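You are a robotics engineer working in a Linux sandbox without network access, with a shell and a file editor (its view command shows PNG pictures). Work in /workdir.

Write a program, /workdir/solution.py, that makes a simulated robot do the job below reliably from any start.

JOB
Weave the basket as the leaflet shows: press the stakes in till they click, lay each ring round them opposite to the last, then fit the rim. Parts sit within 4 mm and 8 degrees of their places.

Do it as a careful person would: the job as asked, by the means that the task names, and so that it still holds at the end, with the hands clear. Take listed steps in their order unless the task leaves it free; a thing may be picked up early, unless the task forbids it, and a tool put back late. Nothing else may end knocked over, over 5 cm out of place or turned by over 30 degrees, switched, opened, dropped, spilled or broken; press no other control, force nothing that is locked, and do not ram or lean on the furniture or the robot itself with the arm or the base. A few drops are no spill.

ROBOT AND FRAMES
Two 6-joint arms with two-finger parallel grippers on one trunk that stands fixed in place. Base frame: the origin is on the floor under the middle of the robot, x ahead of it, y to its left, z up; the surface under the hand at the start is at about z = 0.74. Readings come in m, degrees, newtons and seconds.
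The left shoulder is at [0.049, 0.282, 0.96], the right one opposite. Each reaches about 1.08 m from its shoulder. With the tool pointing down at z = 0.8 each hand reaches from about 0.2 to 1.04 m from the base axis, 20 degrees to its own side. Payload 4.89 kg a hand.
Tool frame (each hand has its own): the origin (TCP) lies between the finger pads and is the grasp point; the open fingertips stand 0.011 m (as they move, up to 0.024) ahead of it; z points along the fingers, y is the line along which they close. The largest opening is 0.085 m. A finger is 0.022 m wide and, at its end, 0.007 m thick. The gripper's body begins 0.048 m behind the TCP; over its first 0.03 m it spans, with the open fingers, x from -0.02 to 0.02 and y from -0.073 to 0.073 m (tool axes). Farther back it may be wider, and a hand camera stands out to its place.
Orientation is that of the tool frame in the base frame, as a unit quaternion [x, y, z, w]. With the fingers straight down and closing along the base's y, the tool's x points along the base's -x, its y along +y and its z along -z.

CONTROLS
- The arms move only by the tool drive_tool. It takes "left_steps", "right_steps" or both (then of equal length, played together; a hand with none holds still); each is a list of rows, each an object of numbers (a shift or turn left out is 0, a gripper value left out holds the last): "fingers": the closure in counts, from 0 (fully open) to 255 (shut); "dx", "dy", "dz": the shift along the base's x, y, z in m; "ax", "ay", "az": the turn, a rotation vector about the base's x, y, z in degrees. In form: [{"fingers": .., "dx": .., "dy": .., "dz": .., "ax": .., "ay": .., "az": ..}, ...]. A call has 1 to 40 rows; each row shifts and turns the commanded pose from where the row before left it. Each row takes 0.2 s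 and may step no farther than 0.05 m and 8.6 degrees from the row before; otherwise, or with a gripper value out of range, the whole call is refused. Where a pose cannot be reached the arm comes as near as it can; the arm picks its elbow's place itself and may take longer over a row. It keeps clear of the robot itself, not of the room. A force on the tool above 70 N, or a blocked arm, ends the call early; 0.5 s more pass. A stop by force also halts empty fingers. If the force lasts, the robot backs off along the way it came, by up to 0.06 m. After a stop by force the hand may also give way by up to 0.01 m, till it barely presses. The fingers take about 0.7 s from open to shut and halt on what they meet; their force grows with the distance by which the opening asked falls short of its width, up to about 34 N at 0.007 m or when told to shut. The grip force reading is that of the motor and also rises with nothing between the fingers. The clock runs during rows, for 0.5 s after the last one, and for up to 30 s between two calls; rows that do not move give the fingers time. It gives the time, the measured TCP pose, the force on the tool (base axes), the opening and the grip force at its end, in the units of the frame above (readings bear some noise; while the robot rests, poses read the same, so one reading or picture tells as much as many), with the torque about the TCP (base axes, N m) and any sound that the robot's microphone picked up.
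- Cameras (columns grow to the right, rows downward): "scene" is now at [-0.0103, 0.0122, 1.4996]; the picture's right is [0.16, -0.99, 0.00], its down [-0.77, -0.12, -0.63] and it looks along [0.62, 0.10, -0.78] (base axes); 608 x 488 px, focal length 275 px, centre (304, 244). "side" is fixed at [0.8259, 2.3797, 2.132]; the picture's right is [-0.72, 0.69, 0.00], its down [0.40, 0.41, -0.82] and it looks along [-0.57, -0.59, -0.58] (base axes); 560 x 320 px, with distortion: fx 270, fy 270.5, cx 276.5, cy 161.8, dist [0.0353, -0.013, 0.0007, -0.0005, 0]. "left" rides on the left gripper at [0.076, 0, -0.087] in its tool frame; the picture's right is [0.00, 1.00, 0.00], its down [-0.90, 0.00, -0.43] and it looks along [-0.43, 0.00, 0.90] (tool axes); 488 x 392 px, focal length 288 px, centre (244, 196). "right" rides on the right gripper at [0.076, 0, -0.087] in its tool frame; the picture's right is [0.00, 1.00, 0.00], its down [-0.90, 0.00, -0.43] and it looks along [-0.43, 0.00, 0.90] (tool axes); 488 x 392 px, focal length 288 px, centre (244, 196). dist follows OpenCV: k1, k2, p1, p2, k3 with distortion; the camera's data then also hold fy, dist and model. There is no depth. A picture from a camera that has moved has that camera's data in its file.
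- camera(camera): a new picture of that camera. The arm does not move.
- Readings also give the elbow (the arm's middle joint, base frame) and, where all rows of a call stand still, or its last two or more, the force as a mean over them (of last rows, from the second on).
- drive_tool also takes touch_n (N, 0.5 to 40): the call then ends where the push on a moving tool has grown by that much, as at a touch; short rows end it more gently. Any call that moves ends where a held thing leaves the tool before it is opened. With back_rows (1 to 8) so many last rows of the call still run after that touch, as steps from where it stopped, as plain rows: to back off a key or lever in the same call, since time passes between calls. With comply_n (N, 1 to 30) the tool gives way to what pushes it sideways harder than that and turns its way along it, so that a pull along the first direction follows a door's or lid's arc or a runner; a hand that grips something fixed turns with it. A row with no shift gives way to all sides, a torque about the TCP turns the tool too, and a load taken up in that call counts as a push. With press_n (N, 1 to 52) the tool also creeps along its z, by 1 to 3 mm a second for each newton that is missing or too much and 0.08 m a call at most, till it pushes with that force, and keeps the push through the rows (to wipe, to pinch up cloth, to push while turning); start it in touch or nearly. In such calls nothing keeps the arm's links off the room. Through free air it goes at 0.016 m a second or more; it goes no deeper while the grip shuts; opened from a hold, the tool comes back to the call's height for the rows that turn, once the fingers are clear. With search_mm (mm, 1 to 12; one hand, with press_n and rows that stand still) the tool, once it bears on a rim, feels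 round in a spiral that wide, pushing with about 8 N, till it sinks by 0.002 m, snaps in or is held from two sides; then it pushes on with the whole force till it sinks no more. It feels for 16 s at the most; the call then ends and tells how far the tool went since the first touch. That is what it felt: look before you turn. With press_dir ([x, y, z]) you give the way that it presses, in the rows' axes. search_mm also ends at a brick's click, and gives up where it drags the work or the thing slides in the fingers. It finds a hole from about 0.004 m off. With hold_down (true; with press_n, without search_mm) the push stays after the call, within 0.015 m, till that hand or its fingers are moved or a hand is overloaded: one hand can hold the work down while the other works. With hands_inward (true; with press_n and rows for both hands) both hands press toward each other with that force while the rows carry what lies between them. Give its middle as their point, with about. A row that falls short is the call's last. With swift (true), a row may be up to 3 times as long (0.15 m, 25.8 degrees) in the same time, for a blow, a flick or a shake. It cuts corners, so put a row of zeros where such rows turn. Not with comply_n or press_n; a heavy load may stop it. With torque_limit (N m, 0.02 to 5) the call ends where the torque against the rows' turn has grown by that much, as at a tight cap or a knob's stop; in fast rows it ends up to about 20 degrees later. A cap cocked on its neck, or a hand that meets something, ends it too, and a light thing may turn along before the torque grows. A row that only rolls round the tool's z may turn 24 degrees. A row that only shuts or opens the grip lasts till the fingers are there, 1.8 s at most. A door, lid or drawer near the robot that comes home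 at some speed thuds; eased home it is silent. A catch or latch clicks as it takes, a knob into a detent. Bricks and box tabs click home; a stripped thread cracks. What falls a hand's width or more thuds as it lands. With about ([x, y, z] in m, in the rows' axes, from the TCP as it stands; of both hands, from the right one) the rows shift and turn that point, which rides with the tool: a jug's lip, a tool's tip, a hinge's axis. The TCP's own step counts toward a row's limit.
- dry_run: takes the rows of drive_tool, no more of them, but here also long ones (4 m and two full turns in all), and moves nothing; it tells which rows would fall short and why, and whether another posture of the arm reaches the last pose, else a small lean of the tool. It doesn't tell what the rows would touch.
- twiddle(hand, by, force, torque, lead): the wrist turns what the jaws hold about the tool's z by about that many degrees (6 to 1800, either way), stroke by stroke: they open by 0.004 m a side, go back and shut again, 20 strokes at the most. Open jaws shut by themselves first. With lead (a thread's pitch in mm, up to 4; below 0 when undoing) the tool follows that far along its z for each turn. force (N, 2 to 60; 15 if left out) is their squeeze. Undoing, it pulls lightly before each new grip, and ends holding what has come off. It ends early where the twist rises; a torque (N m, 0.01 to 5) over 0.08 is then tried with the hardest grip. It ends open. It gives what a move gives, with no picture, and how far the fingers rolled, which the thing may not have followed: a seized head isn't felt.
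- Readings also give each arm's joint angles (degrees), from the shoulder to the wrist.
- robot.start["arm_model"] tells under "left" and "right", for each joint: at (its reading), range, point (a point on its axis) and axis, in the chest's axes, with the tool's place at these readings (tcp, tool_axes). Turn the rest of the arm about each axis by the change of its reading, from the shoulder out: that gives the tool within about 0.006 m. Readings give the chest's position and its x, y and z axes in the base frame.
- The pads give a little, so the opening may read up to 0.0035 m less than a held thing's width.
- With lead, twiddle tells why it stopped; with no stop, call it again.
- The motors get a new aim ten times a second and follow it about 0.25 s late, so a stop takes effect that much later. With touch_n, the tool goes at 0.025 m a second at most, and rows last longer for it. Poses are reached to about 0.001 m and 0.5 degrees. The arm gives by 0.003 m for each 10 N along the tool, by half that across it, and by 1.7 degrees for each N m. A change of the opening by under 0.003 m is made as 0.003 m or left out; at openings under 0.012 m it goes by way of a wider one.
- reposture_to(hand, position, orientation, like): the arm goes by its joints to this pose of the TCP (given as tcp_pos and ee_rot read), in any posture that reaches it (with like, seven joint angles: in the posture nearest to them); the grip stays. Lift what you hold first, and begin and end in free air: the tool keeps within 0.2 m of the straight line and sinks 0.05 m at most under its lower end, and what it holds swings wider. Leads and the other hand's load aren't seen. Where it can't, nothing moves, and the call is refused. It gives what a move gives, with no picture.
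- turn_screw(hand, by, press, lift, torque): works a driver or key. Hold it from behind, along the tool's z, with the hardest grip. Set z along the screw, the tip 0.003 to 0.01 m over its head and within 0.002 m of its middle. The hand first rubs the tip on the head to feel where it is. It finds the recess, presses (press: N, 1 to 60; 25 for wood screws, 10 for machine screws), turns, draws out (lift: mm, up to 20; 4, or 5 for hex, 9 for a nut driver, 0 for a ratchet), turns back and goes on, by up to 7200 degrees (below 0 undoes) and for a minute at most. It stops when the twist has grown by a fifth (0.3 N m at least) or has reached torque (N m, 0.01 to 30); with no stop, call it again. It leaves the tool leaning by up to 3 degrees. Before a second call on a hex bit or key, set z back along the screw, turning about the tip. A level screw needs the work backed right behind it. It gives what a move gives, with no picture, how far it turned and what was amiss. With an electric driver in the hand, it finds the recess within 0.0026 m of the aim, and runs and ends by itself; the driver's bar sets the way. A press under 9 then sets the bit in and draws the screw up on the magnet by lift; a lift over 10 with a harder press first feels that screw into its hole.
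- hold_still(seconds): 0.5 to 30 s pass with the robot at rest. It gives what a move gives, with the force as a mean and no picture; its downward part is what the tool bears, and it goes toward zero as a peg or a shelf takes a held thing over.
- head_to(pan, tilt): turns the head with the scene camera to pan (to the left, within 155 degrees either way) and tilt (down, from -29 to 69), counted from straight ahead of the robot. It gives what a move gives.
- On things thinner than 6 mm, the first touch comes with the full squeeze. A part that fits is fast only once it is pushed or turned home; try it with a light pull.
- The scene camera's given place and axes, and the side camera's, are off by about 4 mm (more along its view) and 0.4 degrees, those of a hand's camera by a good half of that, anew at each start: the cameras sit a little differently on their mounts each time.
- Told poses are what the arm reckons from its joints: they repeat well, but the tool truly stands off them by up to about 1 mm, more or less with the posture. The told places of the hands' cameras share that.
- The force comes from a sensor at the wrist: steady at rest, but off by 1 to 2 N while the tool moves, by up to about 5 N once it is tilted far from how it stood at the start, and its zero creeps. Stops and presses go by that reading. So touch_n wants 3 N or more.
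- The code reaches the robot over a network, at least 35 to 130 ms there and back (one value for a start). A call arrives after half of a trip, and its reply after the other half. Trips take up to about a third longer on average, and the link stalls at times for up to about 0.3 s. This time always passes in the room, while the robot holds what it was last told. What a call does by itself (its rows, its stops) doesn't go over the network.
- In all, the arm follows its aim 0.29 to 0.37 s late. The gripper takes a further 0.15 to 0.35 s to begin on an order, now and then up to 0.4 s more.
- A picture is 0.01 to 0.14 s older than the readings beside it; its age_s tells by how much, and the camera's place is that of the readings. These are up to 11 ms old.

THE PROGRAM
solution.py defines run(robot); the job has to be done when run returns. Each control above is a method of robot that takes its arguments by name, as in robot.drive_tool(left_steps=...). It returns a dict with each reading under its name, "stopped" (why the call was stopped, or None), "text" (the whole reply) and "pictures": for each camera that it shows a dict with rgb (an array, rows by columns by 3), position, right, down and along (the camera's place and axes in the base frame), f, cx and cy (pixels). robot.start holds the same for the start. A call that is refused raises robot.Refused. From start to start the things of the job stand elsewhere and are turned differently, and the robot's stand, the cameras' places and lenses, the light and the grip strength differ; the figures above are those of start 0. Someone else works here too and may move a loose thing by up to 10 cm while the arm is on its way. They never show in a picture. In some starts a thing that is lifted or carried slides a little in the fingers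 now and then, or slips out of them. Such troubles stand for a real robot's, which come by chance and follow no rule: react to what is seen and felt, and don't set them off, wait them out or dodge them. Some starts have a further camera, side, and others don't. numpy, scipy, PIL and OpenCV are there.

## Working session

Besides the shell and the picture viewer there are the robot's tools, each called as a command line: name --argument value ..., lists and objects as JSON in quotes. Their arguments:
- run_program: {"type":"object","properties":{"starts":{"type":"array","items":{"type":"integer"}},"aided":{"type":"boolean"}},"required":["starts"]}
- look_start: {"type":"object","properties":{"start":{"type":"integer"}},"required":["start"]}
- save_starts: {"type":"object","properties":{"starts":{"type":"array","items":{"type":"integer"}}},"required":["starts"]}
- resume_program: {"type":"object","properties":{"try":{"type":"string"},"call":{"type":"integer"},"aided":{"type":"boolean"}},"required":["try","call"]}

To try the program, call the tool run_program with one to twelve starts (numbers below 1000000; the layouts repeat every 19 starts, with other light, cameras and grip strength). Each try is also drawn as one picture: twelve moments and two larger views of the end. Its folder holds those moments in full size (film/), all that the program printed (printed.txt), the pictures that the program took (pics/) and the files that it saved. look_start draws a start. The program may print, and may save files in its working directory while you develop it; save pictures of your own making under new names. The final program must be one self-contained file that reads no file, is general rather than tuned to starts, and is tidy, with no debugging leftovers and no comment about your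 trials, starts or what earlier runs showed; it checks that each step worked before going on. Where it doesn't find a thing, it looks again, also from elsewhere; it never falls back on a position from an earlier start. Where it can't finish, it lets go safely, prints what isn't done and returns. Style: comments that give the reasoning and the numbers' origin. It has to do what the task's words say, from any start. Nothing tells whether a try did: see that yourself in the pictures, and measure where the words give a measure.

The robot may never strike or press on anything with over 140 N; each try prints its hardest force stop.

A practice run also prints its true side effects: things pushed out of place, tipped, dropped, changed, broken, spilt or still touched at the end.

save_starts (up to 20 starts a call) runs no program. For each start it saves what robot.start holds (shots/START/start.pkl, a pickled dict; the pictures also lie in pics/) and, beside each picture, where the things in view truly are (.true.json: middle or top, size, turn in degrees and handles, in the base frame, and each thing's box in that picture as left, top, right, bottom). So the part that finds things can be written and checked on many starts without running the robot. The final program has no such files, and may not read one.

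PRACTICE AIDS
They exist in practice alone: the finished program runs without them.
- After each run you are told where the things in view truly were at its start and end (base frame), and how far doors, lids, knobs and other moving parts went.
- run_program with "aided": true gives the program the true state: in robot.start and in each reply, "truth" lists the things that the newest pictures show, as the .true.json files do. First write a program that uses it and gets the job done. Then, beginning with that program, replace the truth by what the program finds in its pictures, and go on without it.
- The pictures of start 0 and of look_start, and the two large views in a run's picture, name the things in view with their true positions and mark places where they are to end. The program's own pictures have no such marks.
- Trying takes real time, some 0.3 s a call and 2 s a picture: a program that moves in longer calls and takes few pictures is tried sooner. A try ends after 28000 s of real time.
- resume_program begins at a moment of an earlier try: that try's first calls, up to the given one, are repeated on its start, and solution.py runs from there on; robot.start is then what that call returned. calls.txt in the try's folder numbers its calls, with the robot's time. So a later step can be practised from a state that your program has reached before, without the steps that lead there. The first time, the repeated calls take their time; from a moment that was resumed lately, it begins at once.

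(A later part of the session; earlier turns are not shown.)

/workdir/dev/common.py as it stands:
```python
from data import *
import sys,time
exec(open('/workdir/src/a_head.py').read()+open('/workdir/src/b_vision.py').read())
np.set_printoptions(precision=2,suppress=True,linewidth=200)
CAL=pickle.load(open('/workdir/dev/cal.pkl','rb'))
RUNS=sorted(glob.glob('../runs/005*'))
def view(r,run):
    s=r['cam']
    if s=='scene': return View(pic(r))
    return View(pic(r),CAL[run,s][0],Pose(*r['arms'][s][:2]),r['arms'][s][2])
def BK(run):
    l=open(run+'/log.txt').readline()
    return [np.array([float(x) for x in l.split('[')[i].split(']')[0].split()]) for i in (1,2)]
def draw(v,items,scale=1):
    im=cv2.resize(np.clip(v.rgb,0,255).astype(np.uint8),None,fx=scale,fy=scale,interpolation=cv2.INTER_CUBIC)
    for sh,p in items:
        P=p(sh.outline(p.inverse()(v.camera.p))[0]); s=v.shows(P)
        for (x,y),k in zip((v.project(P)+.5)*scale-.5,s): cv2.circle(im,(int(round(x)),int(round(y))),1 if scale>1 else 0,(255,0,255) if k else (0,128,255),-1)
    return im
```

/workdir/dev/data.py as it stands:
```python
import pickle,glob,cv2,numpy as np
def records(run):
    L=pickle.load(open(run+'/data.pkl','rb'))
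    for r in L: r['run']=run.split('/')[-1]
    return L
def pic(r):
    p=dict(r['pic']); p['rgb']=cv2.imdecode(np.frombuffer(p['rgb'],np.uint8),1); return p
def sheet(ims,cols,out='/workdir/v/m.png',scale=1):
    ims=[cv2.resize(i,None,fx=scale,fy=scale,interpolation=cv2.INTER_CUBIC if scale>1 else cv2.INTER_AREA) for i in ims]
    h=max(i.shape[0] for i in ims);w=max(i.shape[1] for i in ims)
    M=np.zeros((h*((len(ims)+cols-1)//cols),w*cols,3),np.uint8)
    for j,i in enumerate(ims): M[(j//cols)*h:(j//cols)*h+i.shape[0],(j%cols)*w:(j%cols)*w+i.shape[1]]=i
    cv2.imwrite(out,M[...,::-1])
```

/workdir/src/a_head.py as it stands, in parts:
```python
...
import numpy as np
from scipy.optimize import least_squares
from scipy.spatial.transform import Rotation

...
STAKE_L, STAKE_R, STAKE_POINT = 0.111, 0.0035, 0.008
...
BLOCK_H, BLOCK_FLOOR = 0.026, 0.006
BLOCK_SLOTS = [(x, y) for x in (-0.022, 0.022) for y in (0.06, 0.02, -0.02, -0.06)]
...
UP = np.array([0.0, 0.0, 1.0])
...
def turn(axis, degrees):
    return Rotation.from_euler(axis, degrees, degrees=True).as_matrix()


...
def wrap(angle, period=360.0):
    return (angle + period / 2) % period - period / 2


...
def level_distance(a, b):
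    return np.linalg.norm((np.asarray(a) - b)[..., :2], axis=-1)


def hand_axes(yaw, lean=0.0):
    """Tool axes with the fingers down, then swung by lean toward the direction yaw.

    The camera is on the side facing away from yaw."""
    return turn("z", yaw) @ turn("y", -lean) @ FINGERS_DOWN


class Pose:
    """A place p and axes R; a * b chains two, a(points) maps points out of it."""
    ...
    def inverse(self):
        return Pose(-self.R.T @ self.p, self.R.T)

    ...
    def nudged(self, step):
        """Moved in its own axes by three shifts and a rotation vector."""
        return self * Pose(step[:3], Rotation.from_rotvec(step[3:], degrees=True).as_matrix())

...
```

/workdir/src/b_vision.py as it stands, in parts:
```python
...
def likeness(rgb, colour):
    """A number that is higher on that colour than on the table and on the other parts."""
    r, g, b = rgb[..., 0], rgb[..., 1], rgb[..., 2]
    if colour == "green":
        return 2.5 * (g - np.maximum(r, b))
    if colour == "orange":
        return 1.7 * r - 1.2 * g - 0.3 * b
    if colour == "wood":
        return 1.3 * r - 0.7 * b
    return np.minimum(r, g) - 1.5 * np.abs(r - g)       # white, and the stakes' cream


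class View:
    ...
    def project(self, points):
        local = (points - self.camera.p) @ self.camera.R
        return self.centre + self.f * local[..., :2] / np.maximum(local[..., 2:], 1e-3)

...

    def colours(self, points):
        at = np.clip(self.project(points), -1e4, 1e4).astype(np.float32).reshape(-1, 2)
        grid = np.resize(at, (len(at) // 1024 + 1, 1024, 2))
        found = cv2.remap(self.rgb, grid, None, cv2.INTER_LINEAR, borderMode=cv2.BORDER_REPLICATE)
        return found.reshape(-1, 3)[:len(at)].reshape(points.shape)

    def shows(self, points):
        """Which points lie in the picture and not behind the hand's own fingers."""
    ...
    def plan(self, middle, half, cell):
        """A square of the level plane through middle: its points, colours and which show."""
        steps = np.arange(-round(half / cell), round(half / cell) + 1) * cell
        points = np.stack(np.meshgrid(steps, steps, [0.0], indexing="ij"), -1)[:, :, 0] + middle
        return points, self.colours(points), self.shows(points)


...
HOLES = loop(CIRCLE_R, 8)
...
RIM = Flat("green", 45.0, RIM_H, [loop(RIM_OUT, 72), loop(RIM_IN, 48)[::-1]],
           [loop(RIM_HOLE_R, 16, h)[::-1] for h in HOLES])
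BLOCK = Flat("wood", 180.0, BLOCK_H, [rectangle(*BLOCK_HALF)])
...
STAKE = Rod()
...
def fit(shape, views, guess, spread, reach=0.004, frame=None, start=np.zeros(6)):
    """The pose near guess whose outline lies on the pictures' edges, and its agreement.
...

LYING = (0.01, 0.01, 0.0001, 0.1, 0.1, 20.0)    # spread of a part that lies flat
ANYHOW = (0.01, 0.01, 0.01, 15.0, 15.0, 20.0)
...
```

```bash
cd /workdir; python3 - <<'EOF'
s=open('src/b_vision.py').read()
s=s.replace("return 2.5 * (g - np.maximum(r, b))","return 2.5 * np.maximum(g - np.maximum(r, b), 0)")
s=s.replace("return 1.7 * r - 1.2 * g - 0.3 * b","return np.maximum(1.7 * r - 1.2 * g - 0.3 * b, 0.2 * g)")
s=s[:s.index("LYING = (")]+'''LYING = (0.01, 0.01, 1e-6, 0.001, 0.001, 20.0)      # spread of a part that lies flat
ANYHOW = (0.01, 0.01, 0.01, 15.0, 15.0, 20.0)


def has_its_colour(shape, pose, views):
    """Whether the part's face is green, pale or orange-brown, as it should be."""
    face = pose(shape.face)
    seen = np.vstack([view.colours(face)[view.shows(face)] for view in views])
    if len(seen) < 8:
        return False
    r, g, b = np.median(seen / (seen.mean(1, keepdims=True) + 5), 0)
    return {"green": g - max(r, b) > 0.06,
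            "orange": r - g > 0.08 and r - b > 0.15,
            "white": abs(r - g) < 0.08 and abs(r - b) < 0.2,
            "cream": -0.05 < r - g < 0.16 and -0.03 < r - b < 0.55,
            "wood": r > g - 0.05}[shape.colour]


def sharpened(picture, fine, coarse):
    return cv2.GaussianBlur(picture, (0, 0), fine) - cv2.GaussianBlur(picture, (0, 0), coarse)


def spot(shape, view, middle, half, count, cell=0.002):
    """The best matches of a level shape whose top is at middle's height, with their scores.

    A score is the correlation with the shape's plan times the agreement of its edges."""
    points, rgb, shown = view.plan(middle, half, cell)
    like = sharpened(likeness(rgb, shape.colour), 0.7, 5.0) * shown
    like = np.float32(np.tanh(like / 30))       # so that a part in shadow counts as much
    scores, yaws = np.full(like.shape, -1.0), np.zeros(like.shape)
    for yaw in np.arange(0.0, shape.period, 7.5):
        template = np.tanh(sharpened(shape.template(yaw, cell), 1.0, 5.0) / 30)
        energy = cv2.boxFilter(like ** 2, -1, template.shape) + 0.01
        score = cv2.filter2D(like, -1, template) / np.sqrt(
            energy * template.size * (template ** 2).sum())
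        yaws[score > scores] = yaw
        scores = np.maximum(scores, score)
    matches = []
    for _ in range(count):
        at = np.unravel_index(scores.argmax(), scores.shape)
        pose = Pose(points[at], turn("z", wrap(yaws[at], shape.period)))
        for reach in (2.5 * cell, 0.002):
            pose, quality = fit(shape, [view], pose, LYING, reach)
        if has_its_colour(shape, pose, [view]):
            matches.append((pose, scores[at] * quality))
        scores[level_distance(points, points[at]) < 0.03] = -1.0
    return sorted(matches, key=lambda match: -match[1])


def stakes_in(block):
    return [block * Pose([x, y, BLOCK_FLOOR - BLOCK_H]) for x, y in BLOCK_SLOTS]


def stake_seen(stake, views):
    """How well an upright stake shows at about that place."""
    return fit(STAKE, views, stake, (0.001, 0.001, 0.001, 0.5, 0.5, 0.1), 0.002)[1]


def refine(shape, views, guess):
    """Fit a part that may lie anyhow; of a stake, also tell the point from the foot."""
    guess = fit(shape, views, guess, ANYHOW, 0.007)[0]
    guesses = [guess]
    if shape is STAKE:
        guesses = [pose.nudged([0, 0, slide, 0, 0, 0]) for slide in (-0.012, -0.006, 0, 0.006, 0.012)
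                   for pose in (guess, guess.nudged([0, 0, STAKE_L, 180, 0, 0]))]
    return max((fit(shape, views, pose, ANYHOW) for pose in guesses), key=lambda found: found[1])


def votes(shape, views, points):
    """For each point in space, how far all views show a streak of the part's colour there."""
    total, count = np.zeros(points.shape[:-1]), np.zeros(points.shape[:-1])
    for view in views:
        streaks = sharpened(likeness(view.rgb, shape.colour), 1.0, 20.0 if shape is RIM else 6.0)
        shown = view.shows(points)
        total += shown * np.log(0.1 + view.sample(np.clip(streaks / 15, 0, 0.9), points))
        count += shown
    return np.exp(total / np.maximum(count, 1)) * (count >= 3)


def hunt(shape, views, middle, known):
    """Seek a fallen part in any pose above the table point middle, by several views.

    Random poses through the best-voted points are thinned out and shaken in turn, and
    the last few fitted to the edges.  known holds the points of parts accounted for."""
    cell, random = 0.004, np.random.default_rng(0)
    corner, size = middle - [0.2, 0.2, 0.0], np.array([101, 101, 38])
    points = corner + cell * np.moveaxis(np.indices(size), 0, -1)
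    volume = np.maximum(votes(shape, views, points) - 0.1, 0)
    if len(known):
        volume *= np.isinf(cKDTree(known).query(points, distance_upper_bound=0.005)[0])
    volume[[0, -1]] = volume[:, [0, -1]] = volume[:, :, [0, -1]] = 0
    chance = volume.ravel() ** 6 + 1e-12
    count = 30000
    face = shape.face[::max(1, len(shape.face) // 25)]
    centre = shape.face.mean(0)
    # Most things come to rest nearly flat; a few lean steeply.
    slope = random.normal(0, 1, count) * random.choice([3.0, 15.0, 45.0], count)
    slope = np.clip(slope, -85, 85) + (90.0 if shape is STAKE else 0.0)
    spins = random.uniform(0, 360, (2, count))
    axes = Rotation.from_euler("zyz", np.c_[spins[0], slope, spins[1]], degrees=True).as_matrix()
    places = (points.reshape(-1, 3)[random.choice(chance.size, count, p=chance / chance.sum())]
              - np.einsum("nij,nj->ni", axes, random.choice(face - centre, count)))
    for blur in (1.5, 1.2, 0.9, 0.6, 0.5):
        at = (places[:, None] + (face - centre) @ axes.transpose(0, 2, 1) - corner) / cell
        scores = np.sqrt(map_coordinates(gaussian_filter(volume ** 2, blur), at.T, order=1)).mean(0)
        order = np.argsort(-scores)
        # At most five from each 2 cm cube, so that one false lead cannot crowd out the rest.
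        taken, best = {}, []
        for i in order[:4000]:
            cube = tuple(np.int32(places[i] // 0.02))
            taken[cube] = taken.get(cube, 0) + 1
            if taken[cube] <= 5 and len(best) < 200:
                best.append(i)
        leads = [Pose(places[i] - axes[i] @ centre, axes[i]) for i in best]
        shake = random.normal(0, blur, (len(best), 40, 6)) * (np.arange(40) > 0)[:, None]
        shake, best = shake.reshape(-1, 6), np.repeat(best, 40)
        places = places[best] + 0.002 * shake[:, :3]
        axes = Rotation.from_rotvec(3 * shake[:, 3:], degrees=True).as_matrix() @ axes[best]
    found = []
    while leads and len(found) < 8:
        found.append(refine(shape, views, leads[0]))
        tried = cKDTree(leads[0](shape.face))
        leads = [pose for pose in leads if tried.query(pose(face))[0].mean() > 0.004]
    return sorted((f for f in found if has_its_colour(shape, f[0], views)), key=lambda f: -f[1])


def not_table(view):
    """A mask of what is too coloured or too bright to be the grey table."""
    top, low = view.rgb.max(2), view.rgb.min(2)
    mask = (top - low > 0.16 * top + 6) | (low > min(1.9 * np.median(top), 200))
    return cv2.dilate(np.float32(mask), np.ones((5, 5)))


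def clutter_in(views, middle):
    """Points above the table at which nearly no view sees through to the bare table."""
    steps = np.arange(-0.5, 0.5, 0.01)
    points = middle + np.stack(np.meshgrid(steps[25:], steps, np.arange(0.025, 0.16, 0.02)), -1)
    points = points.reshape(-1, 3)
    shown = np.array([view.shows(points) for view in views])
    blocked = np.array([view.sample(not_table(view), points) > 0.5 for view in views])
    return points[(shown.sum(0) >= 2) & ((shown & blocked).sum(0) > 0.85 * shown.sum(0))]


'''
s=s.replace('''    def colours(self, points):
        at = np.clip(self.project(points), -1e4, 1e4).astype(np.float32).reshape(-1, 2)
        grid = np.resize(at, (len(at) // 1024 + 1, 1024, 2))
        found = cv2.remap(self.rgb, grid, None, cv2.INTER_LINEAR, borderMode=cv2.BORDER_REPLICATE)
        return found.reshape(-1, 3)[:len(at)].reshape(points.shape)
''','''    def sample(self, picture, points):
        """The values that a map of this picture has where the points appear."""
        at = np.clip(self.project(points), -1e4, 1e4).astype(np.float32).reshape(-1, 2)
        grid = np.resize(at, (len(at) // 1024 + 1, 1024, 2))
        found = cv2.remap(picture, grid, None, cv2.INTER_LINEAR, borderMode=cv2.BORDER_REPLICATE)
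        depth = picture.shape[2:]
        return found.reshape((-1,) + depth)[:len(at)].reshape(points.shape[:-1] + depth)

    def colours(self, points):
        return self.sample(self.rgb, points)
''')
open('src/b_vision.py','w').write(s)
h=open('src/a_head.py').read()
h=h.replace("from scipy.optimize import least_squares\n","from scipy.ndimage import gaussian_filter, map_coordinates\nfrom scipy.optimize import least_squares\nfrom scipy.spatial import cKDTree\n")
open('src/a_head.py','w').write(h)
EOF
cat > dev/t_stake.py <<'EOF'
from common import *
ims=[];cl=[]
for run in RUNS:
    B,K=BK(run); L=records(run); E=[]
    for r in L:
        if r['tag'] in('scene','block') or (r['tag']=='over' and r['cam']=='right'):
            v=view(r,run); M=spot(BLOCK,v,B-[0,0,.002],.45,8,.004)
            print(r['tag'],[(int(level_distance(p.p,K)*1000),int(s*100),int(100*np.median([stake_seen(k,[v]) for k in stakes_in(p)]))) for p,s in M[:3]],end=' ')
        if r['tag'] in('stake_hi','stake_lo'):
            v=view(r,run); g=v.tool*Pose([0,0,.1],hand_axes(0,15)).inverse()
            p,s=fit(STAKE,[v],g,(.001,.0005,.0005,.5,2,.1),.003,v.tool*Pose([.003,0,.012]))
            E.append([*(g.inverse()(p.p)*1000),s,r['tag']=='stake_lo'])
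            if len(E) in (11,12): ims.append(draw(v,[(STAKE,p)],3)[330:690,660:810])
        if r['tag']=='stakes':
            v=view(r,run); print('\n  standing',np.array([stake_seen(Pose(CAL[run,'right'][1]+h-.012*UP),[v]) for h in HOLES]))
    E=np.array(E); P=np.array([E[i+1]-E[i] for i in range(len(E)-1) if E[i+1,4] and not E[i,4]])
    print('  inhand mean',E.mean(0)[:4],'sd',E.std(0)[:4],'qmin',E[:,3].min().round(2),'lo-hi',P.mean(0)[:3],P.std(0)[:3],'first',E[1,:3])
    V=[view(r,run) for r in L if r['tag'] in('scene','over','block')]
    C=clutter_in(V,B-[0,0,.028]); im=np.clip(V[0].plan(B-[0,0,.028],.5,.0025)[1],0,255).astype(np.uint8).copy()
    for p in C[np.argsort(C[:,2])]:
        h=(p[2]-.74)/.15; cv2.circle(im,(int((p[1]-B[1]+.5)/.0025),int((p[0]-B[0]+.5)/.0025)),1,(int(255*h),0,int(255*(1-h))),-1)
    cl.append(im[::-1,::-1][:300])
sheet(ims,12,'/workdir/v/z.png'); sheet(cl,3,scale=1.3)
EOF
cd dev; python3 t_stake.py
```

```text
scene [(304, 17, 5), (593, 12, 7), (615, 10, 2)] over [(0, 51, 71), (58, 15, 39), (209, 12, 5)] block [(0, 57, 70), (150, 17, 9), (307, 14, 1)] block [(0, 60, 55), (175, 27, 0), (30, 16, 30)] 
  standing [0.77 0.7  0.73 0.59 0.57 0.74 0.66 0.76]
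  inhand mean [-0.45  0.25  0.17  0.85] sd [0.58 0.16 0.21 0.11] qmin 0.59 lo-hi [-0.04  0.19 -0.15] [0.25 0.18 0.27] first [-0.9  0.2  0.3]
scene [(9, 51, 70), (259, 31, 37), (232, 30, 38)] over [(0, 53, 54), (190, 19, 11), (210, 11, 3)] block [(0, 53, 56), (212, 20, 3), (206, 19, 3)] block [(0, 53, 49), (174, 29, 0), (174, 17, 20)] 
  standing [0.67 0.68 0.68 0.5  0.35 0.59 0.63 0.71]
  inhand mean [-0.22  0.29  0.21  0.83] sd [0.57 0.22 0.34 0.13] qmin 0.52 lo-hi [ 0.19  0.36 -0.03] [0.4  0.22 0.18] first [-0.07  0.43  0.2 ]
scene [(793, 30, 22), (834, 28, 30), (809, 23, 27)] over [(1, 54, 70), (60, 15, 51), (209, 10, 4)] block [(0, 57, 69), (319, 29, 0), (29, 14, 21)] block [(0, 60, 59), (175, 26, 0), (173, 16, 17)] 
  standing [0.79 0.75 0.74 0.64 0.71 0.77 0.71 0.78]
  inhand mean [-0.77  0.23 -0.2   0.89] sd [0.5  0.17 0.2  0.1 ] qmin 0.66 lo-hi [ 0.03  0.03 -0.01] [0.28 0.22 0.34] first [-1.59  0.04  0.15]
scene [(7, 47, 65), (377, 35, 24), (410, 28, 40)] over [(1, 53, 66), (59, 17, 49), (54, 15, 14)] block [(1, 58, 57), (228, 18, 3), (32, 16, 17)] block [(0, 58, 44), (173, 27, 0), (38, 18, 18)] 
  standing [0.69 0.66 0.64 0.47 0.4  0.64 0.65 0.63]
  inhand mean [-0.53  0.47  0.04  0.82] sd [0.57 0.16 0.21 0.13] qmin 0.48 lo-hi [0.04 0.08 0.03] [0.39 0.26 0.15] first [-0.47  0.39  0.13]
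scene [(792, 28, 23), (810, 24, 29), (765, 21, 25)] over [(0, 54, 68), (58, 16, 50), (51, 12, 43)] block [(0, 59, 71), (172, 18, 9), (139, 18, 10)] block [(0, 61, 63), (175, 27, 0), (37, 17, 22)] 
  standing [0.78 0.57 0.18 0.64 0.69 0.71 0.79 0.77]
  inhand mean [-0.26  0.6   0.22  0.86] sd [0.38 0.22 0.31 0.1 ] qmin 0.62 lo-hi [ 0.19  0.12 -0.11] [0.37 0.3  0.3 ] first [-0.72  0.32  0.34]
scene [(12, 49, 75), (396, 34, 29), (215, 25, 54)] over [(1, 52, 71), (60, 15, 51), (58, 13, 50)] block [(0, 57, 61), (147, 14, 8), (290, 13, 1)] block [(0, 57, 55), (174, 27, 0), (27, 16, 11)] 
  standing [0.72 0.69 0.71 0.55 0.59 0.68 0.67 0.72]
  inhand mean [-0.4   0.37  0.12  0.82] sd [0.38 0.26 0.25 0.09] qmin 0.6 lo-hi [-0.01  0.27  0.11] [0.33 0.39 0.31] first [-0.74  0.43  0.4 ]
```

View /workdir/v/z.png

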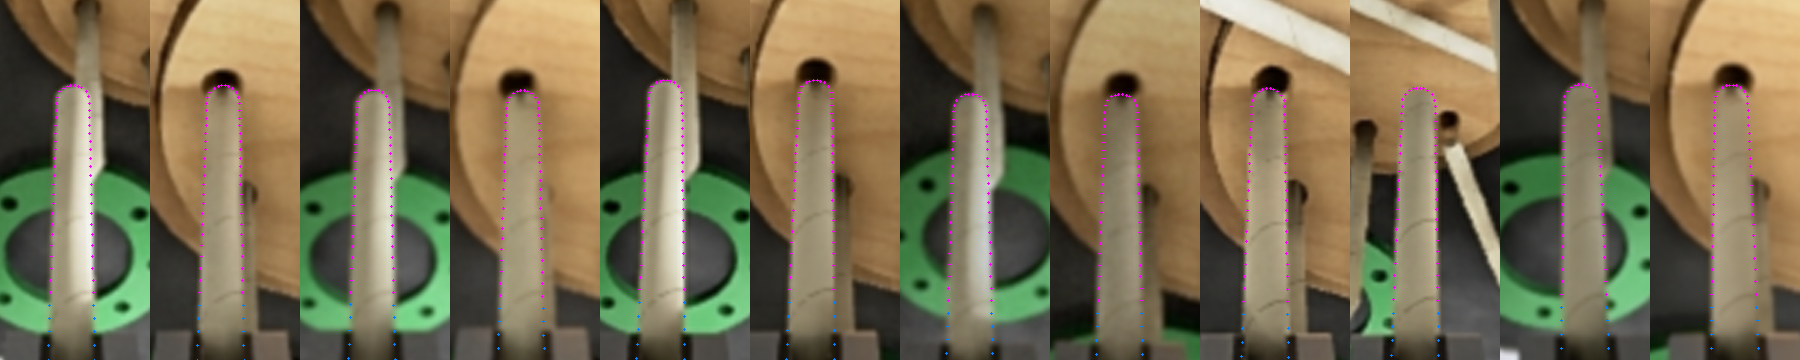

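View /workdir/v/m.png

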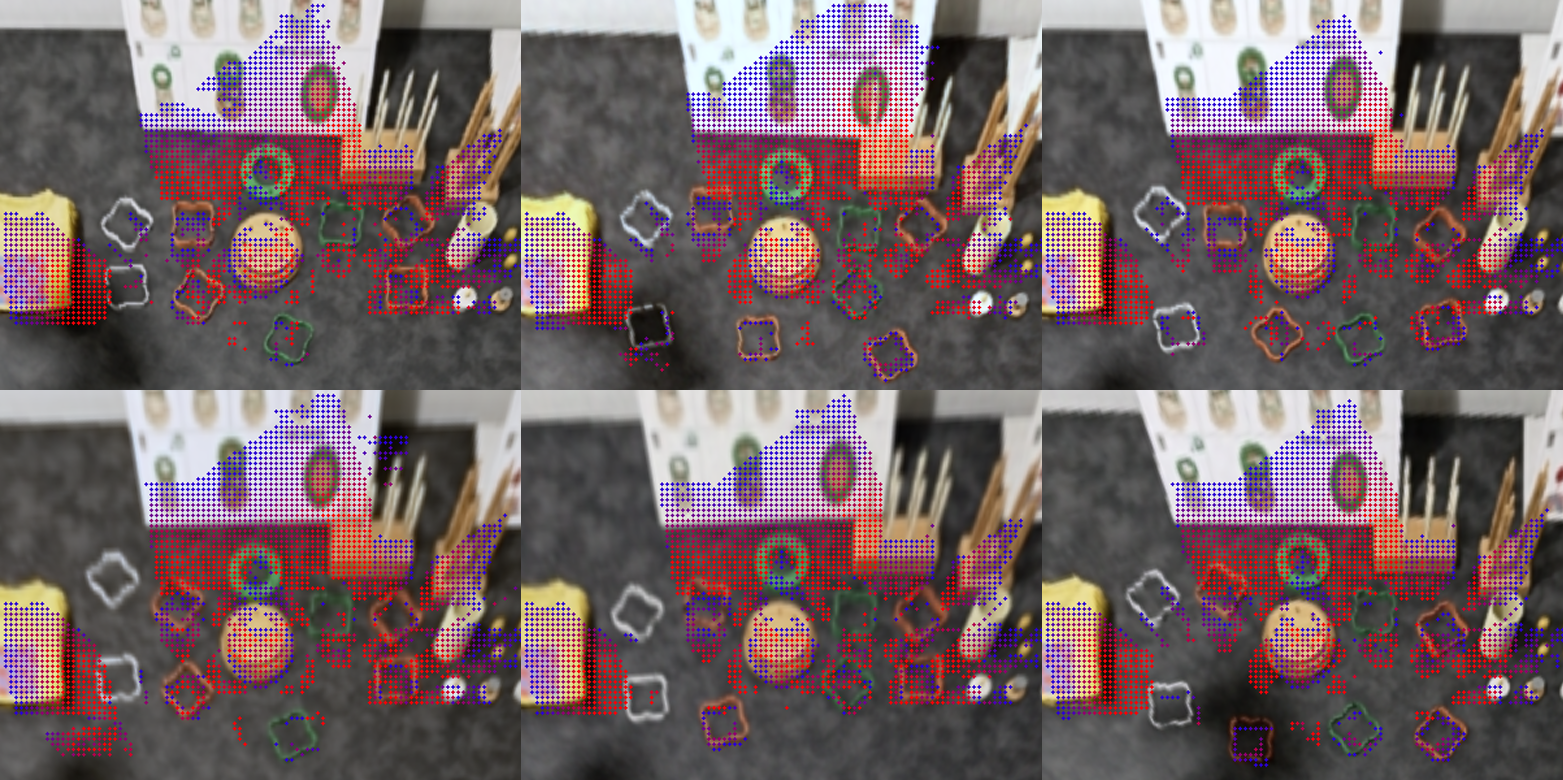

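```bash
cd /workdir && ls && ls src dev && cat src/a_head.py
```

```text
dev
pics
runs
shots
solution.py
src
start0
v
dev:
base0.py
cal.pkl
collect.py
common.py
data.py
m1.py
mont.py
t_cal.py
t_fit.py
t_spot.py
t_stake.py
u.py

src:
a_head.py
b_vision.py
c_arm.py
"""Weave the basket: press in eight stakes, lay eight wavy rings, fit the rim.

Every part is found by fitting its known outline to the edges in a picture.  The
hand cameras are first calibrated on the holes of the base, because they sit
about 2 mm off their told place and a stake has only about 1 mm to spare.  A held
part is measured again just before it is put down, since it may have slid.
Units are metres and degrees, in the robot's base frame unless said otherwise.
"""
import itertools

import cv2
import numpy as np
from scipy.ndimage import gaussian_filter, map_coordinates
from scipy.optimize import least_squares
from scipy.spatial import cKDTree
from scipy.spatial.transform import Rotation

# The leaflet's steps 3 to 10, from the bottom up.  Its first ring passes outside
# the stake at the front.
RING_ORDER = ("orange", "orange", "white", "green", "green", "white", "orange", "orange")

# The kit's sizes, measured in rectified close-up pictures.
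TABLE_Z = 0.74              # as told; refined from the base's measured height
BASE_H = 0.028              # top of the base above the table
BASE_R = 0.053
STAND_R = 0.066             # the wider step under the base
CIRCLE_R = 0.040            # the eight holes of base and rim lie on this circle
HOLE_DEPTH = 0.012
STAKE_L, STAKE_R, STAKE_POINT = 0.111, 0.0035, 0.008
RING_WAVE, RING_WALL, RING_H = 0.00625, 0.0024, 0.010   # radius: CIRCLE_R + WAVE cos 4a
RIM_IN, RIM_OUT, RIM_H, RIM_HOLE_R = 0.030, 0.050, 0.008, 0.0042
BLOCK_HALF = (0.036, 0.075)  # the block that the stakes come in
BLOCK_H, BLOCK_FLOOR = 0.026, 0.006
BLOCK_SLOTS = [(x, y) for x in (-0.022, 0.022) for y in (0.06, 0.02, -0.02, -0.06)]

# The robot, from its description and its arm model.
MAX_OPEN = 0.0853
CAMERA_AT = np.array([0.076, 0.0, -0.087])      # tool frame
CAMERA_AXIS = np.array([-0.43, 0.0, 0.903])
FINGERS_DOWN = np.diag([-1.0, 1.0, -1.0])
UP = np.array([0.0, 0.0, 1.0])


class Trouble(Exception):
    """A step cannot be done; the text says which."""


# ---------------------------------------------------------------- geometry

def turn(axis, degrees):
    return Rotation.from_euler(axis, degrees, degrees=True).as_matrix()


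def heading(degrees):
    """Level unit vector(s) at that angle from the x axis."""
    a = np.radians(degrees)
    return np.stack([np.cos(a), np.sin(a), np.zeros_like(a)], -1)


def bearing(vector):
    return float(np.degrees(np.arctan2(vector[1], vector[0])))


def wrap(angle, period=360.0):
    return (angle + period / 2) % period - period / 2


def unit(v):
    return v / np.maximum(np.linalg.norm(v, axis=-1, keepdims=True), 1e-12)


def level_distance(a, b):
    return np.linalg.norm((np.asarray(a) - b)[..., :2], axis=-1)


def hand_axes(yaw, lean=0.0):
    """Tool axes with the fingers down, then swung by lean toward the direction yaw.

    The camera is on the side facing away from yaw."""
    return turn("z", yaw) @ turn("y", -lean) @ FINGERS_DOWN


class Pose:
    """A place p and axes R; a * b chains two, a(points) maps points out of it."""

    def __init__(self, p=(0.0, 0.0, 0.0), R=np.eye(3)):
        self.p, self.R = np.array(p, float), np.array(R, float)

    def __mul__(self, other):
        return Pose(self(other.p), self.R @ other.R)

    def __call__(self, points):
        return np.asarray(points) @ self.R.T + self.p

    def inverse(self):
        return Pose(-self.R.T @ self.p, self.R.T)

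    def shifted(self, shift):
        return Pose(self.p + shift, self.R)

    def at_height(self, z):
        return Pose([self.p[0], self.p[1], z], self.R)

    def nudged(self, step):
        """Moved in its own axes by three shifts and a rotation vector."""
        return self * Pose(step[:3], Rotation.from_rotvec(step[3:], degrees=True).as_matrix())

    def spun(self, degrees):
        return Pose(self.p, self.R @ turn("z", degrees))

    def angle_to(self, other):
        return float(np.degrees(Rotation.from_matrix(self.R.T @ other.R).magnitude()))

    @property
    def yaw(self):
        return bearing(self.R[:, 0])

    @property
    def tilt(self):
        return float(np.degrees(np.arccos(np.clip(self.R[2, 2], -1, 1))))
```

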